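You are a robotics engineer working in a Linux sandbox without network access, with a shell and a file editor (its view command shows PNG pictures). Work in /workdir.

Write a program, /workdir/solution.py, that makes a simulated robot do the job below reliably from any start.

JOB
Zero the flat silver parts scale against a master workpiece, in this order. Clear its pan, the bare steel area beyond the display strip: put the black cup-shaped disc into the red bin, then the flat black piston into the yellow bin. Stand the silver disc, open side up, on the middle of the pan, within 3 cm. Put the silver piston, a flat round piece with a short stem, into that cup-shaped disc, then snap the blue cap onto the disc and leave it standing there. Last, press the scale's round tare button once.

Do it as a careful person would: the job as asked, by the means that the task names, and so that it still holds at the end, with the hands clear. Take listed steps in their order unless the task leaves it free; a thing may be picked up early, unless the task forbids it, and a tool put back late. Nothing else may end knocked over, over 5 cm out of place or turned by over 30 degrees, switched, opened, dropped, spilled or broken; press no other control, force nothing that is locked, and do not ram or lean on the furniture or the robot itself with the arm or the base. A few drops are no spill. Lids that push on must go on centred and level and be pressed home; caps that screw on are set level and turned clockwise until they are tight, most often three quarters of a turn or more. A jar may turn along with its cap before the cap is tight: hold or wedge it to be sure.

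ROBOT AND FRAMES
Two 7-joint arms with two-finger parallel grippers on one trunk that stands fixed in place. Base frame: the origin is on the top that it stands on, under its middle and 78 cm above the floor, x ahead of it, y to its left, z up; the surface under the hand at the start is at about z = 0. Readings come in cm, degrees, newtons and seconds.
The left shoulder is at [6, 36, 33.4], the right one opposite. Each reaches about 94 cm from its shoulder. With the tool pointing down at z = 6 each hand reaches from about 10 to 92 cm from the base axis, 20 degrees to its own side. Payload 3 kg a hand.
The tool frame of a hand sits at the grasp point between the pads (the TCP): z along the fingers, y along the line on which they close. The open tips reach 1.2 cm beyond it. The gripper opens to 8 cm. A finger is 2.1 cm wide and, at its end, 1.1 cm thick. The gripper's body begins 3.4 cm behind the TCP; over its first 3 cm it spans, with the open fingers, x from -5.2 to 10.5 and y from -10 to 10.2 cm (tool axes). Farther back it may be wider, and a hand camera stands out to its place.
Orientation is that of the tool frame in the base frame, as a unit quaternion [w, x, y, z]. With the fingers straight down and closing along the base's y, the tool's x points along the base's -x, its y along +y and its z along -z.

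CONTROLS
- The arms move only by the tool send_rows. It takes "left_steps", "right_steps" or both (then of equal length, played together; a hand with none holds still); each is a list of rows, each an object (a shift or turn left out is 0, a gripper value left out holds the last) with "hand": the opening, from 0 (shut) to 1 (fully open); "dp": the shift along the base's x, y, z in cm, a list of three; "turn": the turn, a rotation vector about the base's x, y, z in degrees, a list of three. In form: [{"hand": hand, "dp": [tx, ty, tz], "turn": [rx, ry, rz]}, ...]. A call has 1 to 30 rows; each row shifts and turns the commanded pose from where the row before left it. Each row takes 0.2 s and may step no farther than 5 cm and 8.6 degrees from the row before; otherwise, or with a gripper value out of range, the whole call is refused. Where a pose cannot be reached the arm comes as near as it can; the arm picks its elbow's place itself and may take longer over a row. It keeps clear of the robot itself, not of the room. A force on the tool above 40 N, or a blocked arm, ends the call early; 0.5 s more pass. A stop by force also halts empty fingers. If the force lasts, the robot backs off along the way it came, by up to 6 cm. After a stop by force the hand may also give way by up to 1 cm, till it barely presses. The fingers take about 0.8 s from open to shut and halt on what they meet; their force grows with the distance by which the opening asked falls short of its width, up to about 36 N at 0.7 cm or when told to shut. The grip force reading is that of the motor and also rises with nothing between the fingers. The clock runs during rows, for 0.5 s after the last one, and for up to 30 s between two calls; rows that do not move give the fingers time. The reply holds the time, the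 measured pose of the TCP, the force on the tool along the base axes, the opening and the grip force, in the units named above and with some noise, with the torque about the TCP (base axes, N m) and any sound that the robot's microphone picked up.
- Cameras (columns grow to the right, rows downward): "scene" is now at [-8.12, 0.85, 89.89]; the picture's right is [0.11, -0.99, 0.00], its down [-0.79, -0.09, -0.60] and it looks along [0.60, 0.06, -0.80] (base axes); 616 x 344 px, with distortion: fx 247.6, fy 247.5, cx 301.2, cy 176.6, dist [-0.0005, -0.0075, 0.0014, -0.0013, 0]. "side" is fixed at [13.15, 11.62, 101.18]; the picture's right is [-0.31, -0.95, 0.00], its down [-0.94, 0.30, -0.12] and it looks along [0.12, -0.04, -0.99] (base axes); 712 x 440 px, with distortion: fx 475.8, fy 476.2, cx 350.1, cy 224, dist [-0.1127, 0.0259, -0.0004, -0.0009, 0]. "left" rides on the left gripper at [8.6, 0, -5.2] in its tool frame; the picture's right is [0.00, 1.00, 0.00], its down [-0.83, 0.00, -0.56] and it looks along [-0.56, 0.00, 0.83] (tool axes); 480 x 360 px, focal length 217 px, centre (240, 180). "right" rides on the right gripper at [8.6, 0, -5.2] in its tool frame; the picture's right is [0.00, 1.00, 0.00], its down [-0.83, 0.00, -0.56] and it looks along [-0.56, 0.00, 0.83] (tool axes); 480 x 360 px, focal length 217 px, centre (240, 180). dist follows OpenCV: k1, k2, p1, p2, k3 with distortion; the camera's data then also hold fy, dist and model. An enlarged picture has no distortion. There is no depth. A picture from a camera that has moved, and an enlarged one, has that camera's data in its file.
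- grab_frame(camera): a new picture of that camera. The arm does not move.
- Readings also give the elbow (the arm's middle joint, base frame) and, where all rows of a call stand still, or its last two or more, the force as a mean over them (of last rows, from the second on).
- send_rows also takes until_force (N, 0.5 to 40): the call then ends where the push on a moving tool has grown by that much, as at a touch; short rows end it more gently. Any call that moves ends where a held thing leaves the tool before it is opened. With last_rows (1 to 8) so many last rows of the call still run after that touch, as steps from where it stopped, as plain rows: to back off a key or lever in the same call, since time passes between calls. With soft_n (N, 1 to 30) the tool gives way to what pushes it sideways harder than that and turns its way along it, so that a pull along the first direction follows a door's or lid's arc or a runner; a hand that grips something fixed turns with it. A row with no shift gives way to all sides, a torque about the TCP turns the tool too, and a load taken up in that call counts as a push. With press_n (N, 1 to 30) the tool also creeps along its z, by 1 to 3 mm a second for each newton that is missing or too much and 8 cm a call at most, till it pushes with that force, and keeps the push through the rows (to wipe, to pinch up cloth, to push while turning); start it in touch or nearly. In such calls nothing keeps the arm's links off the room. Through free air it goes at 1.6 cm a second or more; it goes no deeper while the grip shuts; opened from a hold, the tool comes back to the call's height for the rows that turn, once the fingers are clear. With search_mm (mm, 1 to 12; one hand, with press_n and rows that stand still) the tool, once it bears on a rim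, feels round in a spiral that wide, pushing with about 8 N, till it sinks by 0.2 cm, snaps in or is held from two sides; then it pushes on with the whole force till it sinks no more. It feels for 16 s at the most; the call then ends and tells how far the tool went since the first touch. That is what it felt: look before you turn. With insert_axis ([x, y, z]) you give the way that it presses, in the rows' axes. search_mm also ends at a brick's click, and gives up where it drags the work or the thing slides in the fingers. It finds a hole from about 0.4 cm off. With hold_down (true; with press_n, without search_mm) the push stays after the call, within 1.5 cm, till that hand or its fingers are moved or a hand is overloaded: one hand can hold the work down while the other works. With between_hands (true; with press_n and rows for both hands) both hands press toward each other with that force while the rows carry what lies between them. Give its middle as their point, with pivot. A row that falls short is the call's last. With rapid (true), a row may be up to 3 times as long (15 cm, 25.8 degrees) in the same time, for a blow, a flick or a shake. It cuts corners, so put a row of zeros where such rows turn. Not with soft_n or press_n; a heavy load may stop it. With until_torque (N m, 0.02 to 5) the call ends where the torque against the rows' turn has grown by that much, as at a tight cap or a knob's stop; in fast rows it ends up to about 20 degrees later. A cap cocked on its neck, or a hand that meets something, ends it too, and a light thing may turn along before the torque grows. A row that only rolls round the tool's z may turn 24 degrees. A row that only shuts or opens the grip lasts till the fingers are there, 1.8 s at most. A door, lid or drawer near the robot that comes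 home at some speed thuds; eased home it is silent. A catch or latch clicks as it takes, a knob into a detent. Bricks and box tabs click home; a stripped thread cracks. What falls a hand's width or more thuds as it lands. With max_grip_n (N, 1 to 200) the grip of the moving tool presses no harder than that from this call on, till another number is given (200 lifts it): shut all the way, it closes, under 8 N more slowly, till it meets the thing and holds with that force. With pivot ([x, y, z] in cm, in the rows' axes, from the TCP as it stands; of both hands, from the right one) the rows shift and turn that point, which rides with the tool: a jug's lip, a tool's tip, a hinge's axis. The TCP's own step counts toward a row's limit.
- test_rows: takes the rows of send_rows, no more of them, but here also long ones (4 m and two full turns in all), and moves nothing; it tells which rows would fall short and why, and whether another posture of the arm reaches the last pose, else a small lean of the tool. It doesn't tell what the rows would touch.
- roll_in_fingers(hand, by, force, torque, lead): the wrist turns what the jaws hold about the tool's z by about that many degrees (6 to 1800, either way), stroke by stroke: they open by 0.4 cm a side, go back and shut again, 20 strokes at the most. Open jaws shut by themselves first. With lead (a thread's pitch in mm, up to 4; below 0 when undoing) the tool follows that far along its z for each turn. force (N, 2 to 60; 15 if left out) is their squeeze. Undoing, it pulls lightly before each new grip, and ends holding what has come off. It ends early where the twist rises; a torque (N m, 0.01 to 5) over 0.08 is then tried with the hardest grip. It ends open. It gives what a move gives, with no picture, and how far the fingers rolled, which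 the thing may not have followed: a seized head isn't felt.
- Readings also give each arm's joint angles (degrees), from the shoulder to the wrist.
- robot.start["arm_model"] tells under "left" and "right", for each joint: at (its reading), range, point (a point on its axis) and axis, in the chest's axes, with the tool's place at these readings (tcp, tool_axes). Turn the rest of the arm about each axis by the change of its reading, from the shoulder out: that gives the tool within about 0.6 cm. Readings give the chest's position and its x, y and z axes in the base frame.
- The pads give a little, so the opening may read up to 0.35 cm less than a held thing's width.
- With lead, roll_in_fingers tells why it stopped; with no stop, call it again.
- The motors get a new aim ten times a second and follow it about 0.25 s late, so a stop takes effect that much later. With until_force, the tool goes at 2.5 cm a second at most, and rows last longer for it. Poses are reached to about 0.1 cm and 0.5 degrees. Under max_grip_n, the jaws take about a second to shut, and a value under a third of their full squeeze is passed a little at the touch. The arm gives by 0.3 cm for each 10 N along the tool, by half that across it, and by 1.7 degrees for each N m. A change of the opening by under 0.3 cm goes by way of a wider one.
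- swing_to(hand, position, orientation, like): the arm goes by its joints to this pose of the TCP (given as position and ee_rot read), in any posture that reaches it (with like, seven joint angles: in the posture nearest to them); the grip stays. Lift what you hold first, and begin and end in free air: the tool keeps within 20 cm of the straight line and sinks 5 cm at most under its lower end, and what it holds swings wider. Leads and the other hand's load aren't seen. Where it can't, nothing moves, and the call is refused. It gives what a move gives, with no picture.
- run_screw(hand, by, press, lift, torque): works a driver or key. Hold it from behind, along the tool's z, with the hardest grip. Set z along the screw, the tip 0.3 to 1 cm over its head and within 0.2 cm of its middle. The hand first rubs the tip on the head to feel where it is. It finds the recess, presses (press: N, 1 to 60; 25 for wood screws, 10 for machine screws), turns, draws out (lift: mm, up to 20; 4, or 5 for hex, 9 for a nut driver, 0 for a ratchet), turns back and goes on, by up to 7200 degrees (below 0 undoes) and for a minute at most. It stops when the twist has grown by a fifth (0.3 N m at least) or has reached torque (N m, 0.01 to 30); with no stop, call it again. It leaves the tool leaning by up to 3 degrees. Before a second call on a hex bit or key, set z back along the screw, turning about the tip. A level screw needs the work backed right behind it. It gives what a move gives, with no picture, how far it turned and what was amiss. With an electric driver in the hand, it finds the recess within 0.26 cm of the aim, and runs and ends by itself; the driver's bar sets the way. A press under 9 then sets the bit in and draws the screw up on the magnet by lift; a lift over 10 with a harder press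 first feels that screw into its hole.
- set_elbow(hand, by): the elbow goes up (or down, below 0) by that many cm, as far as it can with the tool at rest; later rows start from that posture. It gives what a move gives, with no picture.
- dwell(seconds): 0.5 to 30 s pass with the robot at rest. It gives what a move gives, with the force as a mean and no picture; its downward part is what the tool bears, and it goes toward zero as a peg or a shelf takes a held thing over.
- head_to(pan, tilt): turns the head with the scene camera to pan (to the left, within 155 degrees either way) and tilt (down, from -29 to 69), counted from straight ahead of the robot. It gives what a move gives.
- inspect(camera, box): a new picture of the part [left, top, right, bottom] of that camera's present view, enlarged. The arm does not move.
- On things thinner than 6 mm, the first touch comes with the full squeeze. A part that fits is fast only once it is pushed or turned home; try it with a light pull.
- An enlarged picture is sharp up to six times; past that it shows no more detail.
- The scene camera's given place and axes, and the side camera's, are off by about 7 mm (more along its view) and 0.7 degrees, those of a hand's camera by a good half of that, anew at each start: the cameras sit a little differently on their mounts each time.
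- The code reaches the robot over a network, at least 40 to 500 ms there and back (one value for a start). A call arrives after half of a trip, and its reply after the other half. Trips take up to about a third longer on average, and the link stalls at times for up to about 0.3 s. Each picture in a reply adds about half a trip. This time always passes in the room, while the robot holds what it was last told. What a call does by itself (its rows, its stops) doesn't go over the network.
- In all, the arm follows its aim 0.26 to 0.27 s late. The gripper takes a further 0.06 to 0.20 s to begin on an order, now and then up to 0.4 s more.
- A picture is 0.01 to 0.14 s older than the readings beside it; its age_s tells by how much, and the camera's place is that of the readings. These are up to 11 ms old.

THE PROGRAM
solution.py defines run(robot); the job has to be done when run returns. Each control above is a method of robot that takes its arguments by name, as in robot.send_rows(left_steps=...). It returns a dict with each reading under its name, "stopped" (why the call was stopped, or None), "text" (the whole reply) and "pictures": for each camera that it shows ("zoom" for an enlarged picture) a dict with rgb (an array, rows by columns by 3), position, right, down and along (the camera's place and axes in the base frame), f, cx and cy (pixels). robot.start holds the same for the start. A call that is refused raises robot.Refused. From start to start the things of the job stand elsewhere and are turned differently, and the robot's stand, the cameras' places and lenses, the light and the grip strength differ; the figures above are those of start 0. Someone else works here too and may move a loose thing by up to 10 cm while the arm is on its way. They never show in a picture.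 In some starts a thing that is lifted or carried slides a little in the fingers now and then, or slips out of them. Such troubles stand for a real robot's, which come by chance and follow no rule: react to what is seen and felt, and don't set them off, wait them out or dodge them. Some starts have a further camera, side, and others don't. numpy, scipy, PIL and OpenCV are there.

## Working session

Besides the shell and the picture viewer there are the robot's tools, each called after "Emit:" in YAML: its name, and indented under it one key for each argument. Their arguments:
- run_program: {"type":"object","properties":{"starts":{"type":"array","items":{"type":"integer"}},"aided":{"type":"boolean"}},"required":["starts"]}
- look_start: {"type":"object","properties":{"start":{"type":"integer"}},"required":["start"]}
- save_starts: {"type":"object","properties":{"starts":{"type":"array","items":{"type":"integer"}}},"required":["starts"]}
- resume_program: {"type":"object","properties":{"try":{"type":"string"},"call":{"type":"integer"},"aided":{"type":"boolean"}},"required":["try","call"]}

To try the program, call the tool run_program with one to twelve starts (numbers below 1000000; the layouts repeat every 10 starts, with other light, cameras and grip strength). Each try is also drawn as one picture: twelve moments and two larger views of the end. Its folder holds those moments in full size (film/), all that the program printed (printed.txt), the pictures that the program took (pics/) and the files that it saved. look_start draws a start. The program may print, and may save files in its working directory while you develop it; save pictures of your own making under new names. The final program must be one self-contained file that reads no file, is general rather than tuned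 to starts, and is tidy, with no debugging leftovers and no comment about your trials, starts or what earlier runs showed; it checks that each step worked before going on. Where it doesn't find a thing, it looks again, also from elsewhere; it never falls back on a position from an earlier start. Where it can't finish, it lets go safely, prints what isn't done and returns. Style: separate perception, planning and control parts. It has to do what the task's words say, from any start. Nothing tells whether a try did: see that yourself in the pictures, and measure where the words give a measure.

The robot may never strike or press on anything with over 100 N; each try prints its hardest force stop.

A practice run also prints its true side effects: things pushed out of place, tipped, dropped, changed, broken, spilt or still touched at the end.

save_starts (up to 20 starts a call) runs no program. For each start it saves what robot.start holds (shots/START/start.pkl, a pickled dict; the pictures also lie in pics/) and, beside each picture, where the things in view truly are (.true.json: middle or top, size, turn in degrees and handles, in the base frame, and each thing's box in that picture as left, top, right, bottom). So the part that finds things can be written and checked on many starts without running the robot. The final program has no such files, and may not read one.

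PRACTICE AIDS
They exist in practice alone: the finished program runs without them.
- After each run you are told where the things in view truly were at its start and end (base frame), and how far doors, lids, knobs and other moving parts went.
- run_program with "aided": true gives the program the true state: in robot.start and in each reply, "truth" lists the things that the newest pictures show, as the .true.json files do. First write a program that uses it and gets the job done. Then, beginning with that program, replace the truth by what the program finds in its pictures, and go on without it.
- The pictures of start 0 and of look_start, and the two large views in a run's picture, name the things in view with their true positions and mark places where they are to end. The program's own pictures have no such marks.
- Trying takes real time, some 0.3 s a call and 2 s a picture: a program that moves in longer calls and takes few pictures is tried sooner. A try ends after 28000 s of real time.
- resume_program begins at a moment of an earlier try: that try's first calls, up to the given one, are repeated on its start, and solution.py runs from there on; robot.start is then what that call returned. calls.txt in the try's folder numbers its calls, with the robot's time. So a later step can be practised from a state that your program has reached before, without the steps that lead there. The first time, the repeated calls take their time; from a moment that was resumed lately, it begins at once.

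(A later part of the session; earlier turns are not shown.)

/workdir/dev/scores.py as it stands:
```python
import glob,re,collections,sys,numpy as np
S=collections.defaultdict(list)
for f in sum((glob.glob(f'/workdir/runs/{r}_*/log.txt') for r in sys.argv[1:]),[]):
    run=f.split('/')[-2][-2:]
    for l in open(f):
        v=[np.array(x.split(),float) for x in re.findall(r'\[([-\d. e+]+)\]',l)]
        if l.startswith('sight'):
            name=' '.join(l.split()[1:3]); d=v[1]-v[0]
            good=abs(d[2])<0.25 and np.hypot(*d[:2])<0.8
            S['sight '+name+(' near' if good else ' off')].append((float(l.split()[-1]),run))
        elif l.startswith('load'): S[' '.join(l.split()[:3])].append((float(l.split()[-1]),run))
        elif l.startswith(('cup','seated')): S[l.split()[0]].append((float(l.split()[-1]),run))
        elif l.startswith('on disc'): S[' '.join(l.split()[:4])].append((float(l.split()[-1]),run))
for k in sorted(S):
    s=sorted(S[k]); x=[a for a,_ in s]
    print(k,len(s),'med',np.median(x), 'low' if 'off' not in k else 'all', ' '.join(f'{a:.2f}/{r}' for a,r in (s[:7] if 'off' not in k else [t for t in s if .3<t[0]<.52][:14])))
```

```bash
cd /workdir && python dev/scores.py 056 2>&1 | tail -40; cat dev/mont.py
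```

```text
cup 25 med 0.6 low 0.48/30 0.49/42 0.50/27 0.53/23 0.53/26 0.53/31 0.55/25
load blue cap 13 med 0.66 low 0.58/30 0.62/32 0.62/32 0.63/24 0.65/29 0.66/27 0.66/38
load silver disc 12 med 0.555 low 0.46/24 0.47/30 0.52/42 0.53/23 0.55/29 0.55/31 0.56/25
load silver piston 12 med 0.685 low 0.63/26 0.63/28 0.65/24 0.65/38 0.66/29 0.68/42 0.69/27
on disc blue cap 24 med 0.71 low 0.65/30 0.66/24 0.66/24 0.66/27 0.69/30 0.70/26 0.70/27
seated 12 med 0.59 low 0.53/30 0.54/26 0.55/28 0.56/38 0.57/24 0.58/27 0.60/23
sight black disc near 41 med 0.69 low 0.60/30 0.62/24 0.64/27 0.65/27 0.65/32 0.65/42 0.66/24
sight black disc off 8 med 0.6950000000000001 all 
sight black piston near 32 med 0.61 low 0.06/26 0.51/31 0.54/24 0.55/31 0.56/25 0.57/28 0.57/30
sight black piston off 20 med 0.645 all 
sight blue cap near 30 med 0.72 low 0.65/26 0.66/24 0.67/24 0.68/27 0.68/29 0.68/30 0.68/30
sight blue cap off 6 med 0.72 all 
sight silver disc near 53 med 0.6 low 0.47/28 0.51/30 0.52/26 0.52/27 0.52/38 0.55/23 0.55/30
sight silver disc off 7 med 0.72 all 
sight silver piston near 29 med 0.65 low 0.55/28 0.56/24 0.56/28 0.57/26 0.57/27 0.57/30 0.58/42
sight silver piston off 7 med 0.68 all 
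sight tare button near 10 med 0.675 low 0.62/28 0.63/29 0.64/32 0.66/38 0.66/42 0.69/23 0.79/26
sight tare button off 2 med 0.64 all 
import sys
from PIL import Image, ImageDraw
out=sys.argv[1]; cols=int(sys.argv[2]); fs=sys.argv[3:]
ims=[Image.open(f).convert('RGB') for f in fs]
w=min(max(i.size[0] for i in ims),1900//cols); h=int(w*max(i.size[1]/i.size[0] for i in ims))
M=Image.new('RGB',(w*cols,h*((len(ims)+cols-1)//cols)))
for k,(i,f) in enumerate(zip(ims,fs)):
    i=i.resize((w,int(w*i.size[1]/i.size[0])),Image.LANCZOS); ImageDraw.Draw(i).text((3,3),f[-32:],fill=(255,255,0)); M.paste(i,((k%cols)*w,(k//cols)*h))
M.save(out)
```

```bash
cd /workdir && grep -h "entry blue cap" runs/052_*/log.txt | cut -c1-150; echo; cat src/c_plan.py
```

```text
entry blue cap 10 [-0.19 -0.46 -0.28] stopped in row 21 
entry blue cap -10 [ 0.13 -0.44 -0.4 ] stopped in row 22 
entry blue cap -10 [ 0.05  0.51 -0.36] stopped in row 21 
entry blue cap -10 [-0.1   0.5  -0.34] stopped in row 21 
entry blue cap 10 [-0.24 -0.49 -0.21] stopped in row 23 
entry blue cap 10 [-0.39 -0.27 -0.29] stopped in row 22 
entry blue cap 10 [-0.28 -0.47 -0.21] stopped in row 22 
entry blue cap 10 [-0.25  0.29 -0.31] stopped in row 22 
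entry blue cap -10 [ 0.59  0.02 -0.34] None
entry blue cap -10 [-0.21  0.39 -0.34] stopped in row 22 
entry blue cap 10 [-0.05 -0.45 -0.3 ] stopped in row 21 
entry blue cap -10 [ 0.08  0.59 -0.4 ] None

# ======================================================================================
# Planning
# ======================================================================================

SHOULDERS = {"left": np.array([6.0, 36.0, 33.4]), "right": np.array([6.0, -36.0, 33.4])}
OUTWARD = {"left": 1, "right": -1}
HOVER = 7.0         # from this far back along the tool, the hand looks at its work
MOST_SLIDE = 1.6    # a part that slides farther down in the fingers falls out
MARGIN = 0.5        # kept round what has been seen, where there is room for it
TIGHT_MARGIN = 0.15
LOW_PITCHES = (-50, 30)     # how far the hand can lean with its fingertips near the table
# How the hand looks at a part to measure its camera's mount: turn, distance, and how far it aims aside.
CAMERA_CHECK_LOOKS = ((0, 17, 0), (-85, 10, 2), (-85, 5, 0), (0, 9, -3), (85, 10, -2), (85, 5, 0), (0, 5, 0))

# The conveyor and what stands by it, as boxes in the pallet's frame.
STATION = (((-5.75, -9.25, 14.5), (5.75, 9.25, 15.2)),      # pallet
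           ((-4.8, -8, 10.8), (4.8, 8, 14.5)),              # its carrier
           ((-5.2, -8.4, 15.2), (5.2, 8.4, 17.4)),          # workpieces on it
           ((-4.5, -9, 0), (3, -2.5, 10.8)),                # leg
           ((-2.5, -9, 6), (60, 80, 11)),                   # beams
           ((-9.5, 22, 0), (-2, 30, 13.5)),                 # sensor bracket
           ((-21, 31, 0), (-8, 56, 7)),                     # control panel
           ((-12.7, 33, 0), (-8.3, 37.3, 8.7)))             # emergency stop
CAMERA_POLE = ((-12, -2.5, 0), (6.5, 2.5, 100))
ARM_BASE_RADIUS, ARM_BASE_TOP = 10.3, 42.0      # with the room that the robot keeps round itself

# The left hand and wrist without the fingers, as boxes in the tool frame; the right ones mirror them.
HAND = (((-3.2, -10.2, -9.5), (3.2, 10.2, -3.4)),
        ((-5.2, -3.2, -8.0), (-3.2, 3.2, -3.8)),
        ((7.2, -1.3, -7.8), (10.5, 1.3, -4.2)),
        ((3.2, -1.3, -9.5), (9.0, 1.3, -6.0)),
        ((-5.0, 3.0, -15.0), (5.0, 9.5, -10.3)),
        ((-0.8, -10.8, -12.8), (0.8, -4.0, -7.0)))
WRIST = ((4.5, -15.5, -9.5), (5.6, -20.0, -15.5))           # radius, back, front
# The hand's underside bulges beside the fingers. A grasp with room to spare keeps that off the bins' rims too.
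BULGES = (((-1.5, 3.0, -3.4), (1.5, 7.4, -2.4)), ((-1.5, -7.4, -3.4), (1.5, -3.0, -2.4)))


@dataclass(frozen=True)
class Pose:
    """A pose of the tool: pointing down, leant toward its heading by `pitch`, turned by `yaw`."""
    point: np.ndarray
    yaw: float = 0.0
    pitch: float = 0.0

    @property
    def axes(self):
        (c, d), (s, t) = np.cos(np.radians([self.yaw, self.pitch])), np.sin(np.radians([self.yaw, self.pitch]))
        return np.array([[-c * d, -s, c * t], [-s * d, c, s * t], [-t, 0, -d]])

    def shifted(self, shift):
        return replace(self, point=self.point + shift)

    def backed(self, distance):
        return self.shifted(-distance * self.axes[:, 2])

    def backed_to(self, z):
        return self.backed(max(z - self.point[2], 0) / -self.axes[2, 2])

    def raised_to(self, z):
        return self.shifted(max(z - self.point[2], 0) * UP)


HAND_POINTS = np.vstack([box_points(*box) for box in HAND] + [tube_points(*tube) for tube in WRIST])


@dataclass(frozen=True)
class Load:
    """A part in the fingers: its foot and its axis in the tool frame, and its width between the pads."""
    name: str
    foot: np.ndarray
    axis: np.ndarray
    width: float

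    def points(self):
        points = np.vstack([tube_points(*solid[1:]) for solid in SHAPES[self.name].solids])
        return self.foot + points @ frame_about(self.axis).T

    @property
    def upright_pitch(self):
        """The lean of the tool at which the part stands upright."""
        return float(np.degrees(np.arctan2(-self.axis[0], -self.axis[2])))

    def pose_for(self, foot, yaw, pitch):
        """The pose that brings the part's foot to this place."""
        return Pose(foot - Pose(foot, yaw, pitch).axes @ self.foot, yaw, pitch)


def planned_load(name, pitch):
    """How a standing part sits in fingers that take it with this lean."""
    shape, lean = SHAPES[name], np.radians(abs(pitch))
    height = max(shape.grip_height, shape.tip_height + FINGER_TIP * np.cos(lean) + 1.05 * np.sin(lean))
    axis = UP @ Pose(UP, 0, pitch).axes
    return Load(name, -height * axis, axis, shape.grip_width)


def tipped_load(name, axis, pose, waist):
    """A tipped part in the fingers, taken to stand the way it will be let go of: a black one as it lies,
    any other turned back as far as the hand can."""
    shape = SHAPES[name]
    load = Load(name, (waist - pose.point) @ pose.axes, axis @ pose.axes, 2 * shape.radius)
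    pitch = pose.pitch if shape.colour == "black" else np.clip(load.upright_pitch, *LOW_PITCHES)
    axes = replace(pose, pitch=pitch).axes
    x, y, z = axes @ load.foot
    lowest = min(z - shape.waist_height(axes @ load.axis), -FINGER_TIP - 0.7)
    return replace(load, foot=[x, y, lowest] @ axes, axis=UP @ axes)


def tool_points(side, opening, load=None):
    """Points on the hand, its fingers and its load, in the tool frame."""
    parts = [HAND_POINTS * [1, OUTWARD[side], 1]] + [box_points(*box) for box in finger_boxes(opening)]
    return np.vstack(parts + ([load.points()] if load else []))


class Obstacles:
    """Everything known but the named parts, as upright boxes and cylinders, widened for safety."""

    def __init__(self, world, without=(), margin=MARGIN):
        origin = Place(0, 0, 0)
        solids = [(origin, (-200, -200, -10), (200, 200, 0), 0), (origin, *CAMERA_POLE, 0)]
        solids += [(Place(x, y, 0), (0, 0, 0), (0, 0, ARM_BASE_TOP), ARM_BASE_RADIUS) for x, y, _ in SHOULDERS.values()]
        if world.pallet:
            solids += [(world.pallet, lower - 0.8 * margin * UP, upper + 0.8 * margin * UP, margin)
                       for lower, upper in STATION]
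        if world.scale:
            solids.append((world.scale, (*np.negative(SCALE_HALF), 0), (*SCALE_HALF, SCALE_TOP), 0.6 * margin))
        x, y = BIN_HALF
        for place in world.bins.values():
            solids += [(place, (*lower, 0), (*upper, BIN_TOP), margin) for lower, upper in (
                ((-x, -y), (x, 0.3 - y)), ((-x, y - 0.3), (x, y)), ((-x, -y), (0.3 - x, y)), ((x - 0.3, -y), (x, y)))]
        solids += [(Place(*foot[:2], 0), (0, 0, 0), (0, 0, foot[2] + SHAPES[name].height), SHAPES[name].radius + 0.2)
                   for name, foot in world.parts.items() if name not in without]
        middles = [np.add(lower, upper) / 2 for _, lower, upper, _ in solids]
        self.middle = np.array([solid[0].point(middle, middle[2]) for solid, middle in zip(solids, middles)])
        self.axes = np.array([turned(solid[0].yaw) for solid in solids])
        self.half = np.array([np.subtract(upper, lower) / 2 for _, lower, upper, _ in solids])
        self.margin = np.array([solid[3] for solid in solids])
        self.unreached = world.unreached

    def bar(self, side, pose):
        """Whether the arm has already failed to reach much the same pose."""
        return any(side == arm and flat_distance(pose.point, other.point) < 4
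                   and abs(pose.yaw - other.yaw) < 15 and abs(pose.pitch - other.pitch) < 8
                   for arm, other in self.unreached)

    def distances(self, points, which=slice(None), height_weight=1.0):
        """How far each point is from each obstacle; below zero inside it."""
        out = np.abs((points - self.middle[which, None]) @ self.axes[which]) - self.half[which, None]
        beside = (np.hypot(np.maximum(out[..., 0], 0), np.maximum(out[..., 1], 0))
                  + np.minimum(np.maximum(out[..., 0], out[..., 1]), 0) - self.margin[which, None])
        above = height_weight * out[..., 2]
        return np.hypot(np.maximum(beside, 0), np.maximum(above, 0)) + np.minimum(np.maximum(beside, above), 0)

    def gaps(self, pose, points, height_weight=1.0):
        """How far the tool's points stay from each obstacle. Heights are known best and may count for more."""
        gaps = self.distances(pose.backed(8).point[None])[:, 0] - 14
        near = gaps < 2
        gaps[near] = self.distances(pose.point + points @ pose.axes.T, near, height_weight).min(1)
        return gaps


def bearing(side, point):
    """The direction in which a point lies from a shoulder."""
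    return float(np.degrees(np.arctan2(*(point - SHOULDERS[side])[1::-1])))


def strain(side, pose):
    """What a pose costs the arm; infinite beyond its reach or its wrist's travel, or close by the other shoulder."""
    along = pose.axes[:, 2]
    flange = pose.point - 20.7 * along - SHOULDERS[side]
    inward = along * (flange @ along) - flange
    wrist = flange + 8.8 * inward / np.linalg.norm(inward)
    span, room = np.linalg.norm(wrist), np.linalg.norm(wrist + SHOULDERS[side] * [0, 2, 0])
    twist = OUTWARD[side] * (bearing(side, pose.point) - pose.yaw)
    if not (23 < span < 70.5 and -105 < twist < 170 and room > 21):
        return np.inf
    return max(30 - span, 0) + 0.5 * max(span - 65, 0) + (twist / 110) ** 2 + max(25 - room, 0)


def headings(side, point):
    """The yaws that are tried for the hand at a point."""
    return 10.0 * np.round(bearing(side, point) / 10) + np.arange(-170, 171, 10)


def best_stance(side, obstacles, points, options, approach=(0, 1.5, 3, 5, HOVER, 10, 13)):
    """Of the (cost, pose) options, the cheapest once reach and room along its approach are counted."""
    ranked = [(cost + max(strain(side, pose), strain(side, pose.backed(min(approach[-1], HOVER + 2)))), pose)
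              for cost, pose in options if not obstacles.bar(side, pose)]
    best = (np.inf, None)
    for cost, pose in sorted(ranked, key=lambda option: option[0]):
        if cost >= best[0]:
            break
        gaps = np.inf
        for some, distance in itertools.product((points[::13], points), approach):
            gaps = np.minimum(gaps, obstacles.gaps(pose.backed(distance), some, 2.0))
            if gaps.min() < -0.02:
                break
        else:
            cost += 1.5 * np.sum(np.maximum(1.5 - gaps, 0) ** 2)
            best = min(best, (cost, pose), key=lambda option: option[0])
    return best


def bin_spots(place):
    """Places for a part's foot in a bin, each with its cost: off the middle or above the floor is worse."""
    return [(0.3 * abs(along) + 1.2 * drop, place.point((along, 0), BIN_FLOOR + drop))
            for along in (0, -2, 2, -3.5, 3.5) for drop in (0, 1, 2)]


def free_spots(world, near):
    """Level places on the table or the pan with nothing else near by, each with its cost."""
    points = Grid(near, 14, 2.0).points().reshape(-1, 3)
    points[:, 2] = world.floor(points)
    room = Obstacles(world).distances(points + 0.05 * UP, height_weight=100).min(0)
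    level = world.scale.covers(points, SCALE_HALF, -2.5) & (world.scale.local(points)[:, 0] > -2) | (points[:, 2] == 0)
    return [(0.3 * flat_distance(point, near) - gap, point) for point, gap in zip(points[level], room[level])
            if gap > 2.6 and all(flat_distance(point, other) > 5 for other in world.taken)]


def is_in_station(world, place):
    """Whether a place lies inside the conveyor's leg or one of its fittings."""
    return world.pallet and any(np.all(np.diff([lower, world.pallet.local(place + UP), upper], axis=0) > 0)
                                for lower, upper in STATION)


def is_open_ground(world, place):
    """Whether nothing known stands on or over a place, nor is it on the scale's display strip."""
    on_strip = world.scale.covers(place, SCALE_HALF) and world.scale.local(place)[0] < DISPLAY[0] + 2
    crowded = any(flat_distance(place, foot) < SHAPES[name].radius + 0.9 for name, foot in world.parts.items())
    return not on_strip and not crowded and Obstacles(world).distances(place + np.outer([5.6, 9, 13], UP)).min() > 0


def plan_release(side, world, load, spots, yaw, tilt):
    """The pose in which the hand lets go of its load on one of the (cost, foot) spots,
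    with about this yaw, and with the load tilted by no more than `tilt`."""
    options = [(cost + 0.01 * abs(heading - yaw) + 0.15 * abs(lean),
                load.pose_for(foot, heading, load.upright_pitch + lean))
               for cost, foot in spots for heading in headings(side, foot) for lean in np.arange(-tilt, tilt + 1, 10)]
    obstacles = Obstacles(world, [load.name, *world.parts_at(spots[0][1])])
    return best_stance(side, obstacles, tool_points(side, load.width + 1.0), options)


@dataclass(frozen=True)
class Grasp:
    """Which hand takes a part, in which pose, how far opened, with what margin, and how it will hold it."""
    side: str
    pose: Pose
    opening: float
    margin: float
    load: Load

    def shifted(self, shift):
        return replace(self, pose=self.pose.shifted(shift))

    def is_free(self, world, foot):
        obstacles = Obstacles(world, world.parts_at(foot), self.margin)
        return obstacles.gaps(self.pose, tool_points(self.side, self.opening)).min() > -0.3 * self.margin - 0.02


def plan_grasp(world, name, spots, tilt, side_costs):
    """The grasp with which a part is best taken to one of the spots, or None. Where it is cramped,
    the fingers open less, the hand leans more and the margins shrink."""
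    shape, foot = SHAPES[name], world.parts[name]
    for spare, more_lean, margin, bulges in ((1.8, 0, MARGIN, BULGES), (0.9, 10, MARGIN, BULGES),
                                             (0.8, 10, TIGHT_MARGIN, ())):
        obstacles, opening = Obstacles(world, world.parts_at(foot), margin), shape.grip_width + spare
        pitches = sorted(np.arange(-shape.usual_lean - more_lean, shape.usual_lean + more_lean + 1, 5), key=abs)
        least, best = np.inf, None
        for side, pitch in itertools.product(sorted(side_costs, key=side_costs.get), pitches):
            cost, load = side_costs[side] + 0.12 * abs(pitch), planned_load(name, pitch)
            if cost < least:
                options = [(cost, load.pose_for(foot, yaw, pitch)) for yaw in headings(side, foot)]
                points = np.vstack([tool_points(side, opening), *(box_points(*box) for box in bulges)])
                cost, pose = best_stance(side, obstacles, points, options)
            if cost < least:
                cost += plan_release(side, world, load, spots, pose.yaw, tilt)[0]
            if cost < least:
                least, best = cost, Grasp(side, pose, opening, margin, load)
        if best:
            return best
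    return None


def plan_pickup(world, name, side_costs):
    """The grasp across the waist of a tipped part, or None. The hand leans so that it can turn the part well back."""
    shape, place, axis = SHAPES[name], world.parts[name], world.tipped[name]
    waist, opening = place + shape.waist_height(axis) * UP, 2 * shape.radius + 1.0
    obstacles, plans = Obstacles(world, [name], TIGHT_MARGIN), []
    for side, side_cost in side_costs.items():
        along = np.degrees(np.arctan2(axis[1], axis[0])) + np.arange(-360, 361, 180)
        yaws, options = along if abs(axis[2]) < 0.99 else headings(side, place), []
        for yaw, pitch in itertools.product(yaws, range(*LOW_PITCHES, 5)):
            pose = Pose(waist, yaw, pitch)
            turn = tipped_load(name, axis, pose, waist).upright_pitch - pitch
            options += [(side_cost + 0.1 * abs(pitch) - 0.3 * abs(turn) + 2 * abs(aside) + 2 * back,
                         pose.shifted(pose.axes @ [aside, 0, -back]))
                        for aside in (0, -0.5, 0.5) for back in (0, 0.4, 0.8)]
        plans.append((*best_stance(side, obstacles, tool_points(side, opening), options), side))
    _, pose, side = min(plans, key=lambda plan: plan[0])
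    return pose and Grasp(side, pose, opening, TIGHT_MARGIN, tipped_load(name, axis, pose, waist))


@dataclass(frozen=True)
class Entry:
    """How a part goes into the silver disc: how deep, how far it draws the disc along, and at what leans."""
    depth: float
    draw: float
    leans: tuple


ENTRIES = {"silver piston": Entry(0.6, 1.1, (20, -20, 15, -15, 10, -10)), "blue cap": Entry(0.38, 0.5, (10, -10))}


def entry_way(load, mouth, yaw, lean):
    """Poses that lead a load into the bore of a loose cup. A close fit is entered at a lean: its low edge dips
    in and draws the cup along, which centres it, while it is set upright and sunk. Then the cup is drawn back."""
    entry, toward = ENTRIES[load.name], -np.sign(lean) * turned(yaw)[:, 0]

    def pose(drawn, below, angle):
        """With the low edge so far beyond the wall of the bore, and so far below its mouth."""
        cos, sin = np.cos(np.radians(angle)), abs(np.sin(np.radians(angle)))
        foot = mouth + (drawn + BORE_RADIUS * (1 - cos)) * toward + (BORE_RADIUS * sin - below) * UP
        return load.pose_for(foot, yaw, load.upright_pitch + angle)

    dip = 0.08 + 0.008 * abs(lean)
    return [pose(-0.6, -0.6, lean), pose(-0.6, dip, lean), pose(0.1, dip, lean), pose(0.87 * entry.draw, dip, 0),
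            pose(entry.draw, entry.depth, 0), pose(0, entry.depth, 0)]


def plan_entry(side, world, load, mouth, yaw):
    """The way into the bore at the best lean for which there is room, or else straight down."""
    def cost(lean):
        """A large lean is best, and one that draws the cup toward the pan's middle."""
        outward = np.sign(lean) * turned(yaw)[:, 0] @ (world.pan_middle() - mouth)
        return -abs(lean) + 0.05 * abs(load.upright_pitch + lean) + 1.5 * outward

    obstacles, points = Obstacles(world, world.parts_at(mouth)), tool_points(side, load.width)
    for lean in sorted(ENTRIES[load.name].leans, key=cost):
        way = entry_way(load, mouth, yaw, lean)
        most_strain = strain(side, way[-1]) + 2
        if all(strain(side, pose) < most_strain and obstacles.gaps(pose, points).min() > 0.2 for pose in way):
            return way
    return entry_way(load, mouth, yaw, 0)


def plan_press(world, point, opening, side_costs):
    """The arm and the pose with which the shut fingertips, or one of the open ones, best rest on a point."""
    def resting(yaw, pitch):
        tip = (0, -opening / 2 - 0.55, FINGER_TIP) if opening else (0.9 * np.clip(pitch / 10, -1, 1), 0, FINGER_TIP)
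        return Pose(point - Pose(point, yaw, pitch).axes @ tip, yaw, pitch)

    obstacles, most_lean = Obstacles(world, world.parts_at(point)), 5 if opening else 15
    plans = [(*best_stance(side, obstacles, tool_points(side, opening),
                           [(cost + 0.3 * abs(pitch), resting(yaw, pitch))
                            for yaw in headings(side, point) for pitch in range(-most_lean, most_lean + 1, 5)]), side)
             for side, cost in side_costs.items()]
    _, pose, side = min(plans, key=lambda plan: plan[0])
    return side, pose


def plan_look(side, world, point, yaw, opening, distance=HOVER + 2):
    """A free pose from which the hand's camera sees a point from near by, with about this yaw."""
    options = [(0.03 * abs(heading - yaw) + 0.1 * abs(pitch) + 0.3 * more,
                Pose(point, heading, pitch).backed(distance + more))
               for heading in headings(side, point) for pitch in (0, -15, 15) for more in (0, 4, 8, 14)]
    return best_stance(side, Obstacles(world), tool_points(side, opening), options, approach=(0, 3, 6))[1]


def plan_survey(side, world, vantage):
    """A free pose near a vantage point from which the hand's camera looks down on the table, or None."""
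    options = [(0.1 * abs(pitch + 15) + 0.02 * abs(yaw) + 0.2 * abs(dx) + 0.2 * abs(dy),
                Pose(np.add(vantage, (dx, dy, 0.0)), yaw, pitch))
               for dx, dy, yaw, pitch in itertools.product((0, 6, 12), (0, -8, 8), (0, -30, 30), (-15, -25, 0))]
    return best_stance(side, Obstacles(world), tool_points(side, 8), options, approach=(0,))[1]


def plan_camera_check(side, world, opening, tried):
    """The part that stands most freely within the arm's reach, best one not yet tried,
    and poses that see it from several sides."""
    obstacles = Obstacles(world)

    def merit(name):
        foot = world.parts[name]
        covered = any(world.parts[other][2] > foot[2] for other in world.parts_at(foot))
        room = min(obstacles.distances(foot[None] + 14 * UP).min(), foot[0] - 3, 11)
        effort = strain(side, Pose(foot + 9 * UP, bearing(side, foot))) + 3 * tried.count(name)
        unfit = covered or name in world.tipped or world.in_bins(foot)
        return room + 3 * SHAPES[name].radius - 2 * effort - 100 * unfit

    name = max(world.parts, key=merit)
    top = world.parts[name] + SHAPES[name].height * UP
    poses = []
    for turn, distance, aside in CAMERA_CHECK_LOOKS:
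        yaw = bearing(side, top) - 20 * OUTWARD[side] + turn
        poses.append(plan_look(side, world, top + turned(yaw) @ [abs(aside), aside, 0], yaw, opening, distance))
    return name, [pose for pose in poses if pose is not None]


def sweep(start, goal, pivot=None):
    """Poses from one to another, on a straight line or on an arc round a shoulder."""
    count = int(max(np.linalg.norm(goal.point - start.point) / 1.2, abs(goal.yaw - start.yaw) / 5,
                    abs(goal.pitch - start.pitch) / 4)) + 1
    ends = np.array([[*pose.point, pose.yaw, pose.pitch] for pose in (start, goal)])
    if pivot is not None:
        spokes = (ends[:, :2] - pivot[:2]) @ [1, 1j]
        ends[:, 0], ends[:, 1] = np.abs(spokes), np.angle(spokes)
    values = np.linspace(ends[0], ends[1], count + 1)[1:]
    if pivot is not None:
        values[:, :2] = pivot[:2] + values[:, :1] * np.column_stack([np.cos(values[:, 1]), np.sin(values[:, 1])])
    return [Pose(value[:3], value[3], value[4]) for value in values]


def crossings(side, start, goal):
    """Ways from one pose to another: straight, round the shoulder, round either corner, and off to a side."""
    yield sweep(start, goal)
    yield sweep(start, goal, SHOULDERS[side])
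    for first, second in ((start, goal), (goal, start)):
        corner = Pose(np.array([first.point[0], second.point[1], max(start.point[2], goal.point[2])]),
                      (start.yaw + goal.yaw) / 2, (start.pitch + goal.pitch) / 2)
        yield sweep(start, corner) + sweep(corner, goal)
    for aside in ((6, 0, 0), (-6, 0, 0), (0, 8, 0), (0, -8, 0), (14, 0, 0)):
        first, second = start.shifted(aside), goal.shifted(aside)
        yield sweep(start, first) + sweep(first, second) + sweep(second, goal)


def plan_routes(side, world, opening, load, start, goal, lowest):
    """Free ways, the lowest first and none lower than `lowest`: up or back along the tool, across, and in again.
    On the way across, there is room for a load to slide down in the fingers."""
    def free(poses, points, room):
        return all(obstacles.gaps(pose, points).min() > room for pose in poses)

    obstacles, tool = Obstacles(world), tool_points(side, opening, load)
    sagging = np.vstack([tool, load.points() - MOST_SLIDE * load.axis]) if load else tool
    tightest = min(obstacles.gaps(pose, tool).min() for pose in (start, goal))
    lifts = (Pose.backed_to, Pose.raised_to) if max(abs(start.pitch), abs(goal.pitch)) > 2 else (Pose.raised_to,)
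    for more, lift in itertools.product((0, 0.7, 1.5, 2.5, 3.5, 5, 7, 10, 13, 16, 20, 25), lifts):
        leave, arrive = lift(start, lowest + more), lift(goal, lowest + more)
        out, into = sweep(start, leave), sweep(arrive, goal)
        if free((leave, arrive), sagging, 0.3) and free(out + into, tool, min(tightest - 0.1, 0.2)):
            for across in crossings(side, leave, arrive):
                if all(strain(side, pose) < np.inf for pose in across[2:]) and free(across, sagging, 0.3):
                    yield out + across + into
```

```bash
cd /workdir && cat src/d_ctrl.py | sed -n 1,420p
```

```text
# ======================================================================================
# Control
# ======================================================================================

GRIP_FORCE = 25
ATTEMPTS = 6
TRAVEL_HEIGHT = 8.0     # an empty hand keeps its fingertips above the bins
PARKED = {side: Pose(np.array([34.0, 57.0 * sign, 42.0]), 20.0 * sign) for side, sign in OUTWARD.items()}
PARKED_JOINTS = [-37, -40, 0, 141, 0, 78, -17]
VANTAGES = ((31, 0, 28), (53, 4, 36), (38, 20, 30), (38, -18, 30), (24, 0, 26), (40, 4, 38), (60, -6, 38))


class Setback(Exception):
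    """A step did not go as planned; it may be tried again."""


class Arm:
    """One arm with its fingers and its camera."""

    def __init__(self, robot, side, readings):
        self.robot, self.side, self.readings = robot, side, readings
        self.mount = None       # the camera's mount error, once it has been measured
        self.targets_tried = []     # the parts on which it was tried to measure it
        self.load = None
        self.sounds = []

    def reading(self, name):
        return self.readings[f"{self.side}_{name}"]

    @property
    def point(self):
        return np.array(self.reading("position"), float)

    @property
    def opening(self):
        return max(self.reading("grip_width"), 0.0)

    @property
    def axes(self):
        """The tool's axes, from the joint angles, which are read more finely than its quaternion."""
        model, turn = self.robot.start["arm_model"][self.side], Rotation.identity()
        for axis, at, now in zip(model["axis"], model["at"], self.reading("joint angles")):
            turn = turn * Rotation.from_rotvec(np.multiply(axis, now - at) / np.linalg.norm(axis), degrees=True)
        return np.transpose(self.readings["chest axes"]) @ turn.as_matrix() @ np.transpose(model["tool_axes"])

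    @property
    def pose(self):
        axes, middle = self.axes, bearing(self.side, self.point) - 45 * OUTWARD[self.side]
        yaw = np.degrees(np.arctan2(-axes[0, 1], axes[1, 1]))
        pitch = np.degrees(np.arctan2(-axes[2, 0], -axes[2, 2]))
        return Pose(self.point, middle + (yaw - middle + 180) % 360 - 180, pitch)

    @property
    def contorted(self):
        """Whether the shoulder has wound itself up to near the end of its travel."""
        return np.abs(self.reading("joint angles")[:3]).max() > 135

    def call(self, control, **arguments):
        """Call one of the robot's controls, and keep its readings and what it heard."""
        try:
            reply = control(**arguments)
        except self.robot.Refused as refusal:
            raise Setback(f"a move was refused ({refusal})") from refusal
        self.readings.update(reply)
        self.sounds += [line for line in reply["text"].splitlines() if line.startswith("heard")]
        LOG("J", self.side, np.round(self.reading("joint angles")).astype(int).tolist(), self.point.round(1).tolist())
        return reply

    def send(self, rows, **options):
        """Play rows; gives why they were stopped, or None."""
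        for first in range(0, len(rows), 30):
            reply = self.call(self.robot.send_rows, **{f"{self.side}_steps": rows[first:first + 30]}, **options)
            if reply["stopped"] and "as much as was asked" not in reply["stopped"] or "out of reach" in reply["text"]: LOG("TEXT", reply["stopped"], [l for l in reply["text"].splitlines() if "reach" in l or "heard" in l], self.point, self.opening)  # LOG
            if reply["stopped"] or "out of reach" in reply["text"]:
                return reply["stopped"]
        return None

    def rows_through(self, poses, most_shift=4.5, most_turn=8.0):
        """Rows that lead from the present pose through poses."""
        rows, point, axes = [], self.point, self.axes
        for pose in poses:
            shift, turn = pose.point - point, Rotation.from_matrix(pose.axes @ axes.T).as_rotvec(degrees=True)
            count = int(max(np.linalg.norm(shift) / most_shift, np.linalg.norm(turn) / most_turn)) + 1
            rows += [{"dp": (shift / count).tolist(), "turn": (turn / count).tolist()}] * count
            point, axes = pose.point, pose.axes
        return rows

    def can_follow(self, poses):
        """Ask the robot whether the arm reaches all the poses."""
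        samples = [poses[k] for k in np.unique(np.linspace(0, len(poses) - 1, 30).round().astype(int))]
        try:
            verdict = self.robot.test_rows(**{f"{self.side}_steps": self.rows_through(samples, np.inf, np.inf)})["text"]
        except self.robot.Refused:
            return False
        if "every row is in reach" not in verdict: LOG("TEST", self.side, poses[-1], verdict[:400].replace("\n", " "))  # LOG
        return "every row is in reach" in verdict

    def follow(self, poses):
        """Go through poses; tells whether the last one was reached."""
        stopped = self.send(self.rows_through(poses) + [{}, {}])
        self.check_load()
        if stopped:
            raise Setback(f"the {self.side} arm was stopped ({stopped})")
        return np.linalg.norm(self.point - poses[-1].point) < 0.6

    def move(self, pose):
        if not self.follow(sweep(self.pose, pose)):
            raise Setback(f"the {self.side} arm fell short")

    def ease(self, poses, force, step=0.1):
        """Go slowly through poses until something pushes back; tells whether something did."""
        stopped = self.send(self.rows_through(poses, step, 2.0), until_force=force)
        self.check_load()
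        return bool(stopped)

    def feel(self, shift, force, step=0.1):
        """Shift slowly until something pushes back; tells whether something did."""
        count = int(np.linalg.norm(shift) / step) + 1
        stopped = self.send([{"dp": (np.asarray(shift) / count).tolist()}] * count, until_force=force)
        self.check_load()
        return bool(stopped)

    def unwind(self):
        """Rise, and swing by the joints into the parking pose with the arm untwisted."""
        self.send(self.rows_through([self.pose.raised_to(30)]))
        parked = PARKED[self.side]
        self.call(self.robot.swing_to, hand=self.side, position=parked.point.tolist(), like=PARKED_JOINTS,
                  orientation=np.roll(Rotation.from_matrix(parked.axes).as_quat(), 1).tolist())
        self.check_load()

    def grip(self, width):
        self.send([{"hand": float(np.clip(width / 8, 0, 1))}, {}], max_grip_n=GRIP_FORCE)

    def check_load(self):
        if self.load and (self.opening < 0.5 * self.load.width or "left the" in self.readings["text"]):
            name, self.load = self.load.name, None
            raise Setback(f"the {name} slipped out of the fingers")

    def held(self):
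        """The foot and the axis of the load, in the base frame."""
        return self.point + self.axes @ self.load.foot, self.axes @ self.load.axis

    def view(self, picture, with_load=True):
        """A picture of the hand's camera as a view, in which the hand and its load are hidden."""
        margin = 0.35 if self.mount is None else 0.05
        hidden = [box_points(np.subtract(lower, margin), np.add(upper, margin), 9)
                  for lower, upper in (PALM, *finger_boxes(self.opening))]
        if self.load and with_load:
            hidden.append(self.load.foot + 1.08 * (self.load.points() - self.load.foot))
        return View(picture, np.zeros(6) if self.mount is None else self.mount,
                    [self.point + points @ self.axes.T for points in hidden])

    def picture(self):
        return self.view(self.robot.grab_frame(camera=self.side)["pictures"][self.side])

    def enlarged(self, box):
        return self.view(self.robot.inspect(camera=self.side, box=[int(round(v)) for v in box])["pictures"]["zoom"])

    def close_up(self, points):
        """An enlarged picture that holds the points."""
        lens = self.robot.start["pictures"][self.side]
        size = np.array(lens["rgb"].shape[1::-1])
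        axes = dict(zip(("right", "down", "along"), np.array(CAMERA_AXES) @ self.axes.T))
        pixels = self.view({**lens, **axes, "position": self.point + self.axes @ CAMERA_PLACE}).project(points)
        half = size / 2 * np.clip((np.ptp(pixels, axis=0) / size).max(), 1 / 6, 1)
        middle = np.clip((pixels.min(0) + pixels.max(0)) / 2, half, size - half)
        return self.enlarged([*(middle - half), *(middle + half)])

    def survey(self, in_detail):
        """The camera's whole view and, in detail, its four quarters enlarged."""
        whole = self.picture()
        height, width = whole.rgb.shape[:2]
        return [whole] + [self.enlarged([x * width, y * height, (x + 0.55) * width, (y + 0.55) * height])
                          for x in (0, 0.45) for y in (0, 0.35) if in_detail]


class Job:
    """The steps of the job. One arm works at a time; the other is parked."""

    def __init__(self, robot):
        readings = dict(robot.start)
        self.arms = {side: Arm(robot, side, readings) for side in SHOULDERS}
        self.arm = self.arms["right"]
        self.world = World()
        self.tare_clicked = False

    def heard(self, sound):
        return any(sound in line for arm in self.arms.values() for line in arm.sounds)

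    # ---- moving about ----

    def take_route(self, goal, lowest, onward):
        """Follow the first free route that the arm can reach all along; tells whether the hand got there."""
        arm = self.arm
        routes = plan_routes(arm.side, self.world, arm.opening, arm.load, arm.pose, goal, lowest)
        for route in itertools.islice(routes, 20):
            if arm.can_follow(route + sweep(goal, onward or goal)):
                return arm.follow([pose for k, pose in enumerate(route) if pose.point[2] < 24 or k % 2] + [goal])
        LOG("no way", arm.pose, goal)
        return False

    def reach(self, goal, lowest=TRAVEL_HEIGHT, onward=None):
        """Try for a pose by a free way, such that the arm can go on from there to the pose `onward`."""
        arrived = self.take_route(goal, lowest, onward)
        if not arrived and self.arm.contorted:
            LOG("UNWIND")
            self.arm.unwind()
            arrived = self.take_route(goal, max(lowest, TRAVEL_HEIGHT), onward)
        if not arrived:
            self.world.unreached.append((self.arm.side, goal))
        return arrived

    def travel(self, goal, lowest=TRAVEL_HEIGHT, onward=None):
        if not self.reach(goal, lowest, onward):
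            raise Setback(f"the {self.arm.side} hand did not get to its place")

    def park(self):
        self.travel(PARKED[self.arm.side], lowest=14)

    def use(self, side):
        """Go on with this arm."""
        if side != self.arm.side:
            self.park()
            self.arm = self.arms[side]

    def side_costs(self):
        """What it costs to go on with each arm."""
        return {side: 3.0 * (side != self.arm.side) for side in SHOULDERS}

    # ---- looking ----

    def sight(self, name, foot, view=None, slack=1.2):
        """Where the part stands, if a close picture shows it upright near this place."""
        shape = SHAPES[name]
        view = view or self.arm.close_up(shape.hull(foot, slack))
        view = view.behind(self.world.screens(foot, view.origin))
        rough = self.arm.mount is None
        seen = fit_round(view, shape, foot, slack=slack, depth=1.5 if rough else 0.3)
        LOG("sight", name, foot.round(2), "->", seen.foot.round(2), round(seen.score, 2))
        if seen.score < shape.least_score or abs(seen.foot[2] - foot[2]) > (2.5 if rough else 0.8):
            return None
        return settled(view, shape, seen, foot[2])

    def spot(self, name, views, centre):
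        """Pick the part out of a survey and confirm it in a close picture."""
        shape = SHAPES[name]
        for foot in self.world.candidates(views, name, shape, centre)[:3]:
            view = self.arm.close_up(shape.hull(foot, 1.2))
            foot = self.sight(name, foot, view)
            if foot is not None and has_its_colour(view, shape, foot) and not is_in_station(self.world, foot):
                self.world.parts[name] = np.r_[foot[:2], self.world.floor(foot)]
                return

    def examine(self, name, place):
        """Look closely, from two sides, whether the part stands or lies near this place, and note it if so."""
        arm, world, shape, views = self.arm, self.world, SHAPES[name].tipped, []
        world.forget(name)
        for turn in (25, -65):
            yaw = bearing(arm.side, place) + turn * OUTWARD[arm.side]
            pose = plan_look(arm.side, world, place + UP, yaw, arm.opening, HOVER)
            if pose is None or not self.reach(pose):
                return
            views.append(arm.close_up(shape.hull(place, 1.8)))
        feet = [self.sight(name, place, view, slack=1.5) for view in views]
        if all(foot is not None for foot in feet):
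            world.parts[name] = np.mean(feet, axis=0)
            return
        seen = fit_any_way(views, shape, place, slack=1.5)
        LOG("any way", name, place.round(1), seen.foot.round(2), seen.axis.round(2), round(seen.score, 2))
        DUMP("any", name, [(view.picture, view.mount, view.hidden) for view in views], place, seen.foot, seen.axis, seen.score)  # LOG
        if seen.score > 0.3 and is_open_ground(world, seen.foot):
            world.parts[name] = seen.foot
            if seen.tilt > 8:
                world.tipped[name] = seen.axis

    def spot_tipped(self, name, views, centre):
        """Examine whatever in a survey might be the part lying some other way up."""
        lumps = self.world.candidates(views, name, SHAPES[name].tipped, centre)
        for place in [place for place in lumps if is_open_ground(self.world, place)][:3]:
            if name not in self.world.parts:
                self.examine(name, place)

    def search(self, names=(), near=None):
        """Survey from one place after another until the fixtures and the named parts are found.
        A part that was lost `near` a place may have tipped."""
        world = self.world
        for name in names:
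            world.forget(name)
        nearby = () if near is None else ((near[0], near[1], 24), (near[0] + 8, near[1] - 6, 30))
        for vantage in nearby + VANTAGES:
            pose = plan_survey(self.arm.side, world, vantage)
            if pose is None or not self.reach(pose, lowest=20):
                continue
            views, centre = self.arm.survey(in_detail=not set(names) <= set(world.parts)), pose.point[:2]
            world.note_fixtures(views, centre)
            for spot, name in itertools.product((self.spot, self.spot_tipped) if nearby else (self.spot,), names):
                if world.scale and name not in world.parts:
                    spot(name, views, centre)
            LOG("survey", vantage, world.scale, world.pallet, world.bins, {k: v.round(1).tolist() for k, v in world.parts.items()})
            missing = [name for name in names if name not in world.parts] + world.missing()
            if not missing:
                return
        raise Setback(f"cannot find the {', '.join(missing)}")

    def watch_fixtures(self):
        """Check in passing that the bins and the scale stand where they stood; tells whether one had to be sought."""
        world, view = self.world, self.arm.picture()
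        if any(np.linalg.norm(view.origin - place) < 3 for place in world.misleading):
            return False
        before = world.fixtures()
        for colour in world.follow_bins(view):
            del world.bins[colour]
        if world.follow_scale(view):
            world.scale = None
        gone = world.missing()
        if gone:
            LOG("gone", gone)
            self.search(near=before[gone[0]].middle)
            if all(flat_distance(before[name].middle, world.fixtures()[name].middle) < 1.5 for name in gone):
                world.misleading.append(view.origin)
        return bool(gone)

    def look_from_above(self, point, distance=HOVER + 2):
        pose = plan_look(self.arm.side, self.world, point, self.arm.pose.yaw, self.arm.opening, distance)
        if pose is None:
            raise Setback("there is no free place to look from")
        self.travel(pose)

    def locate(self, name, near):
        """Find a part again: first where it should be, then wherever it is."""
        foot = None if name in self.world.tipped else self.world.parts.get(name)
        if foot is not None:
            self.look_from_above(foot + SHAPES[name].height * UP)
            foot = self.sight(name, foot, slack=1.5)
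        if foot is None:
            self.search([name], near)
        else:
            self.world.parts[name] = foot

    def calibrate(self):
        """Measure the mount error of the arm's camera by looking at one part from several sides."""
        arm, world, looks = self.arm, self.world, []
        arm.grip(6)
        name, poses = plan_camera_check(arm.side, world, arm.opening, arm.targets_tried)
        shape, foot, yaws = SHAPES[name], world.parts[name], []
        arm.targets_tried.append(name)
        for pose in filter(self.reach, poses):
            view = arm.close_up(shape.hull(foot, 1.5))
            seen = fit_round(view.behind(world.screens(foot, view.origin)), shape, foot, slack=2.4, depth=1.8)
            if seen.score < shape.least_score:
                self.search([name], near=foot)
                raise Setback(f"the {name} was not where it had been seen")
            looks.append((view.picture, (seen.foot + shape.face[1] * UP - view.origin) @ view.axes))
            yaws.append(pose.yaw)
        if len(looks) < 5 or np.ptp(yaws) < 80:
            raise Setback("there is too little room to check the camera")
        mount, misfits = fit_mount(looks, foot[2] + shape.face[1])
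        LOG("calibrated", name, arm.side, mount[:3].round(2), np.degrees(mount[3:]).round(2), (10 * misfits).round(2))
        if np.sort(misfits)[-2] > 0.07:
            raise Setback("the looks for checking the camera do not agree")
        arm.mount = mount

    # ---- handling ----

    def take(self, name, spots, tilt=0):
        """Grasp a part in a way that suits the spots where it is to go. One that has to stand is first set upright."""
        world = self.world
        for _ in range(ATTEMPTS):
            if name not in world.parts:
                self.search([name], near=self.arm.point)
            if name in world.tipped:
                self.pick_up_tipped(name)
                if SHAPES[name].colour == "black":
                    return
                self.put_aside(tilt=0)
                self.examine(name, world.parts[name])
                continue
            expected, grasp = world.parts[name], plan_grasp(world, name, spots(), tilt, self.side_costs())
            LOG("plan", name, grasp and (grasp.side, grasp.pose, grasp.opening))
            if grasp is None:
                self.search([name], near=expected)
                raise Setback(f"there is no room to grasp the {name}")
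            self.use(grasp.side)
            if self.arm.mount is None:
                self.calibrate()
            self.arm.grip(grasp.opening)
            if not self.reach(grasp.pose.backed(HOVER), onward=grasp.pose) or self.watch_fixtures():
                continue
            foot = self.sight(name, expected)
            if foot is None:
                self.search([name], near=expected)
                if flat_distance(world.parts[name], expected) < 1 and name not in world.tipped:
                    self.examine(name, expected)
                continue
            world.parts[name], grasp = foot, grasp.shifted(foot - expected)
            if grasp.is_free(world, foot):
                self.pick_up(name, grasp)
                return
        raise Setback(f"could not get at the {name}")

    def pick_up(self, name, grasp):
        """From above a standing part: go down, take a last look, and shut the fingers on it."""
        arm, shape, expected = self.arm, SHAPES[name], self.world.parts[name]
        self.approach(grasp, shape.height + FINGER_TIP + 0.6 - shape.grip_height, step=0.5)
        foot = self.sight(name, expected, slack=0.5)
        if foot is None:
            self.back_off(grasp, f"the {name} was no longer under the fingers")
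        self.close_on(grasp.shifted(foot - expected))
        arm.load = replace(grasp.load, foot=(foot - arm.point) @ arm.axes * [1, 0, 1], axis=UP @ arm.axes)
        self.world.forget(name)

    def pick_up_tipped(self, name):
        """Take a tipped part across its waist."""
        grasp = plan_pickup(self.world, name, self.side_costs())
        LOG("plan tipped", name, grasp and (grasp.side, grasp.pose, round(grasp.load.upright_pitch)))
        self.world.forget(name)
        if grasp is None:
            raise Setback(f"there is no room to pick up the tipped {name}")
        self.use(grasp.side)
        self.arm.grip(grasp.opening)
```

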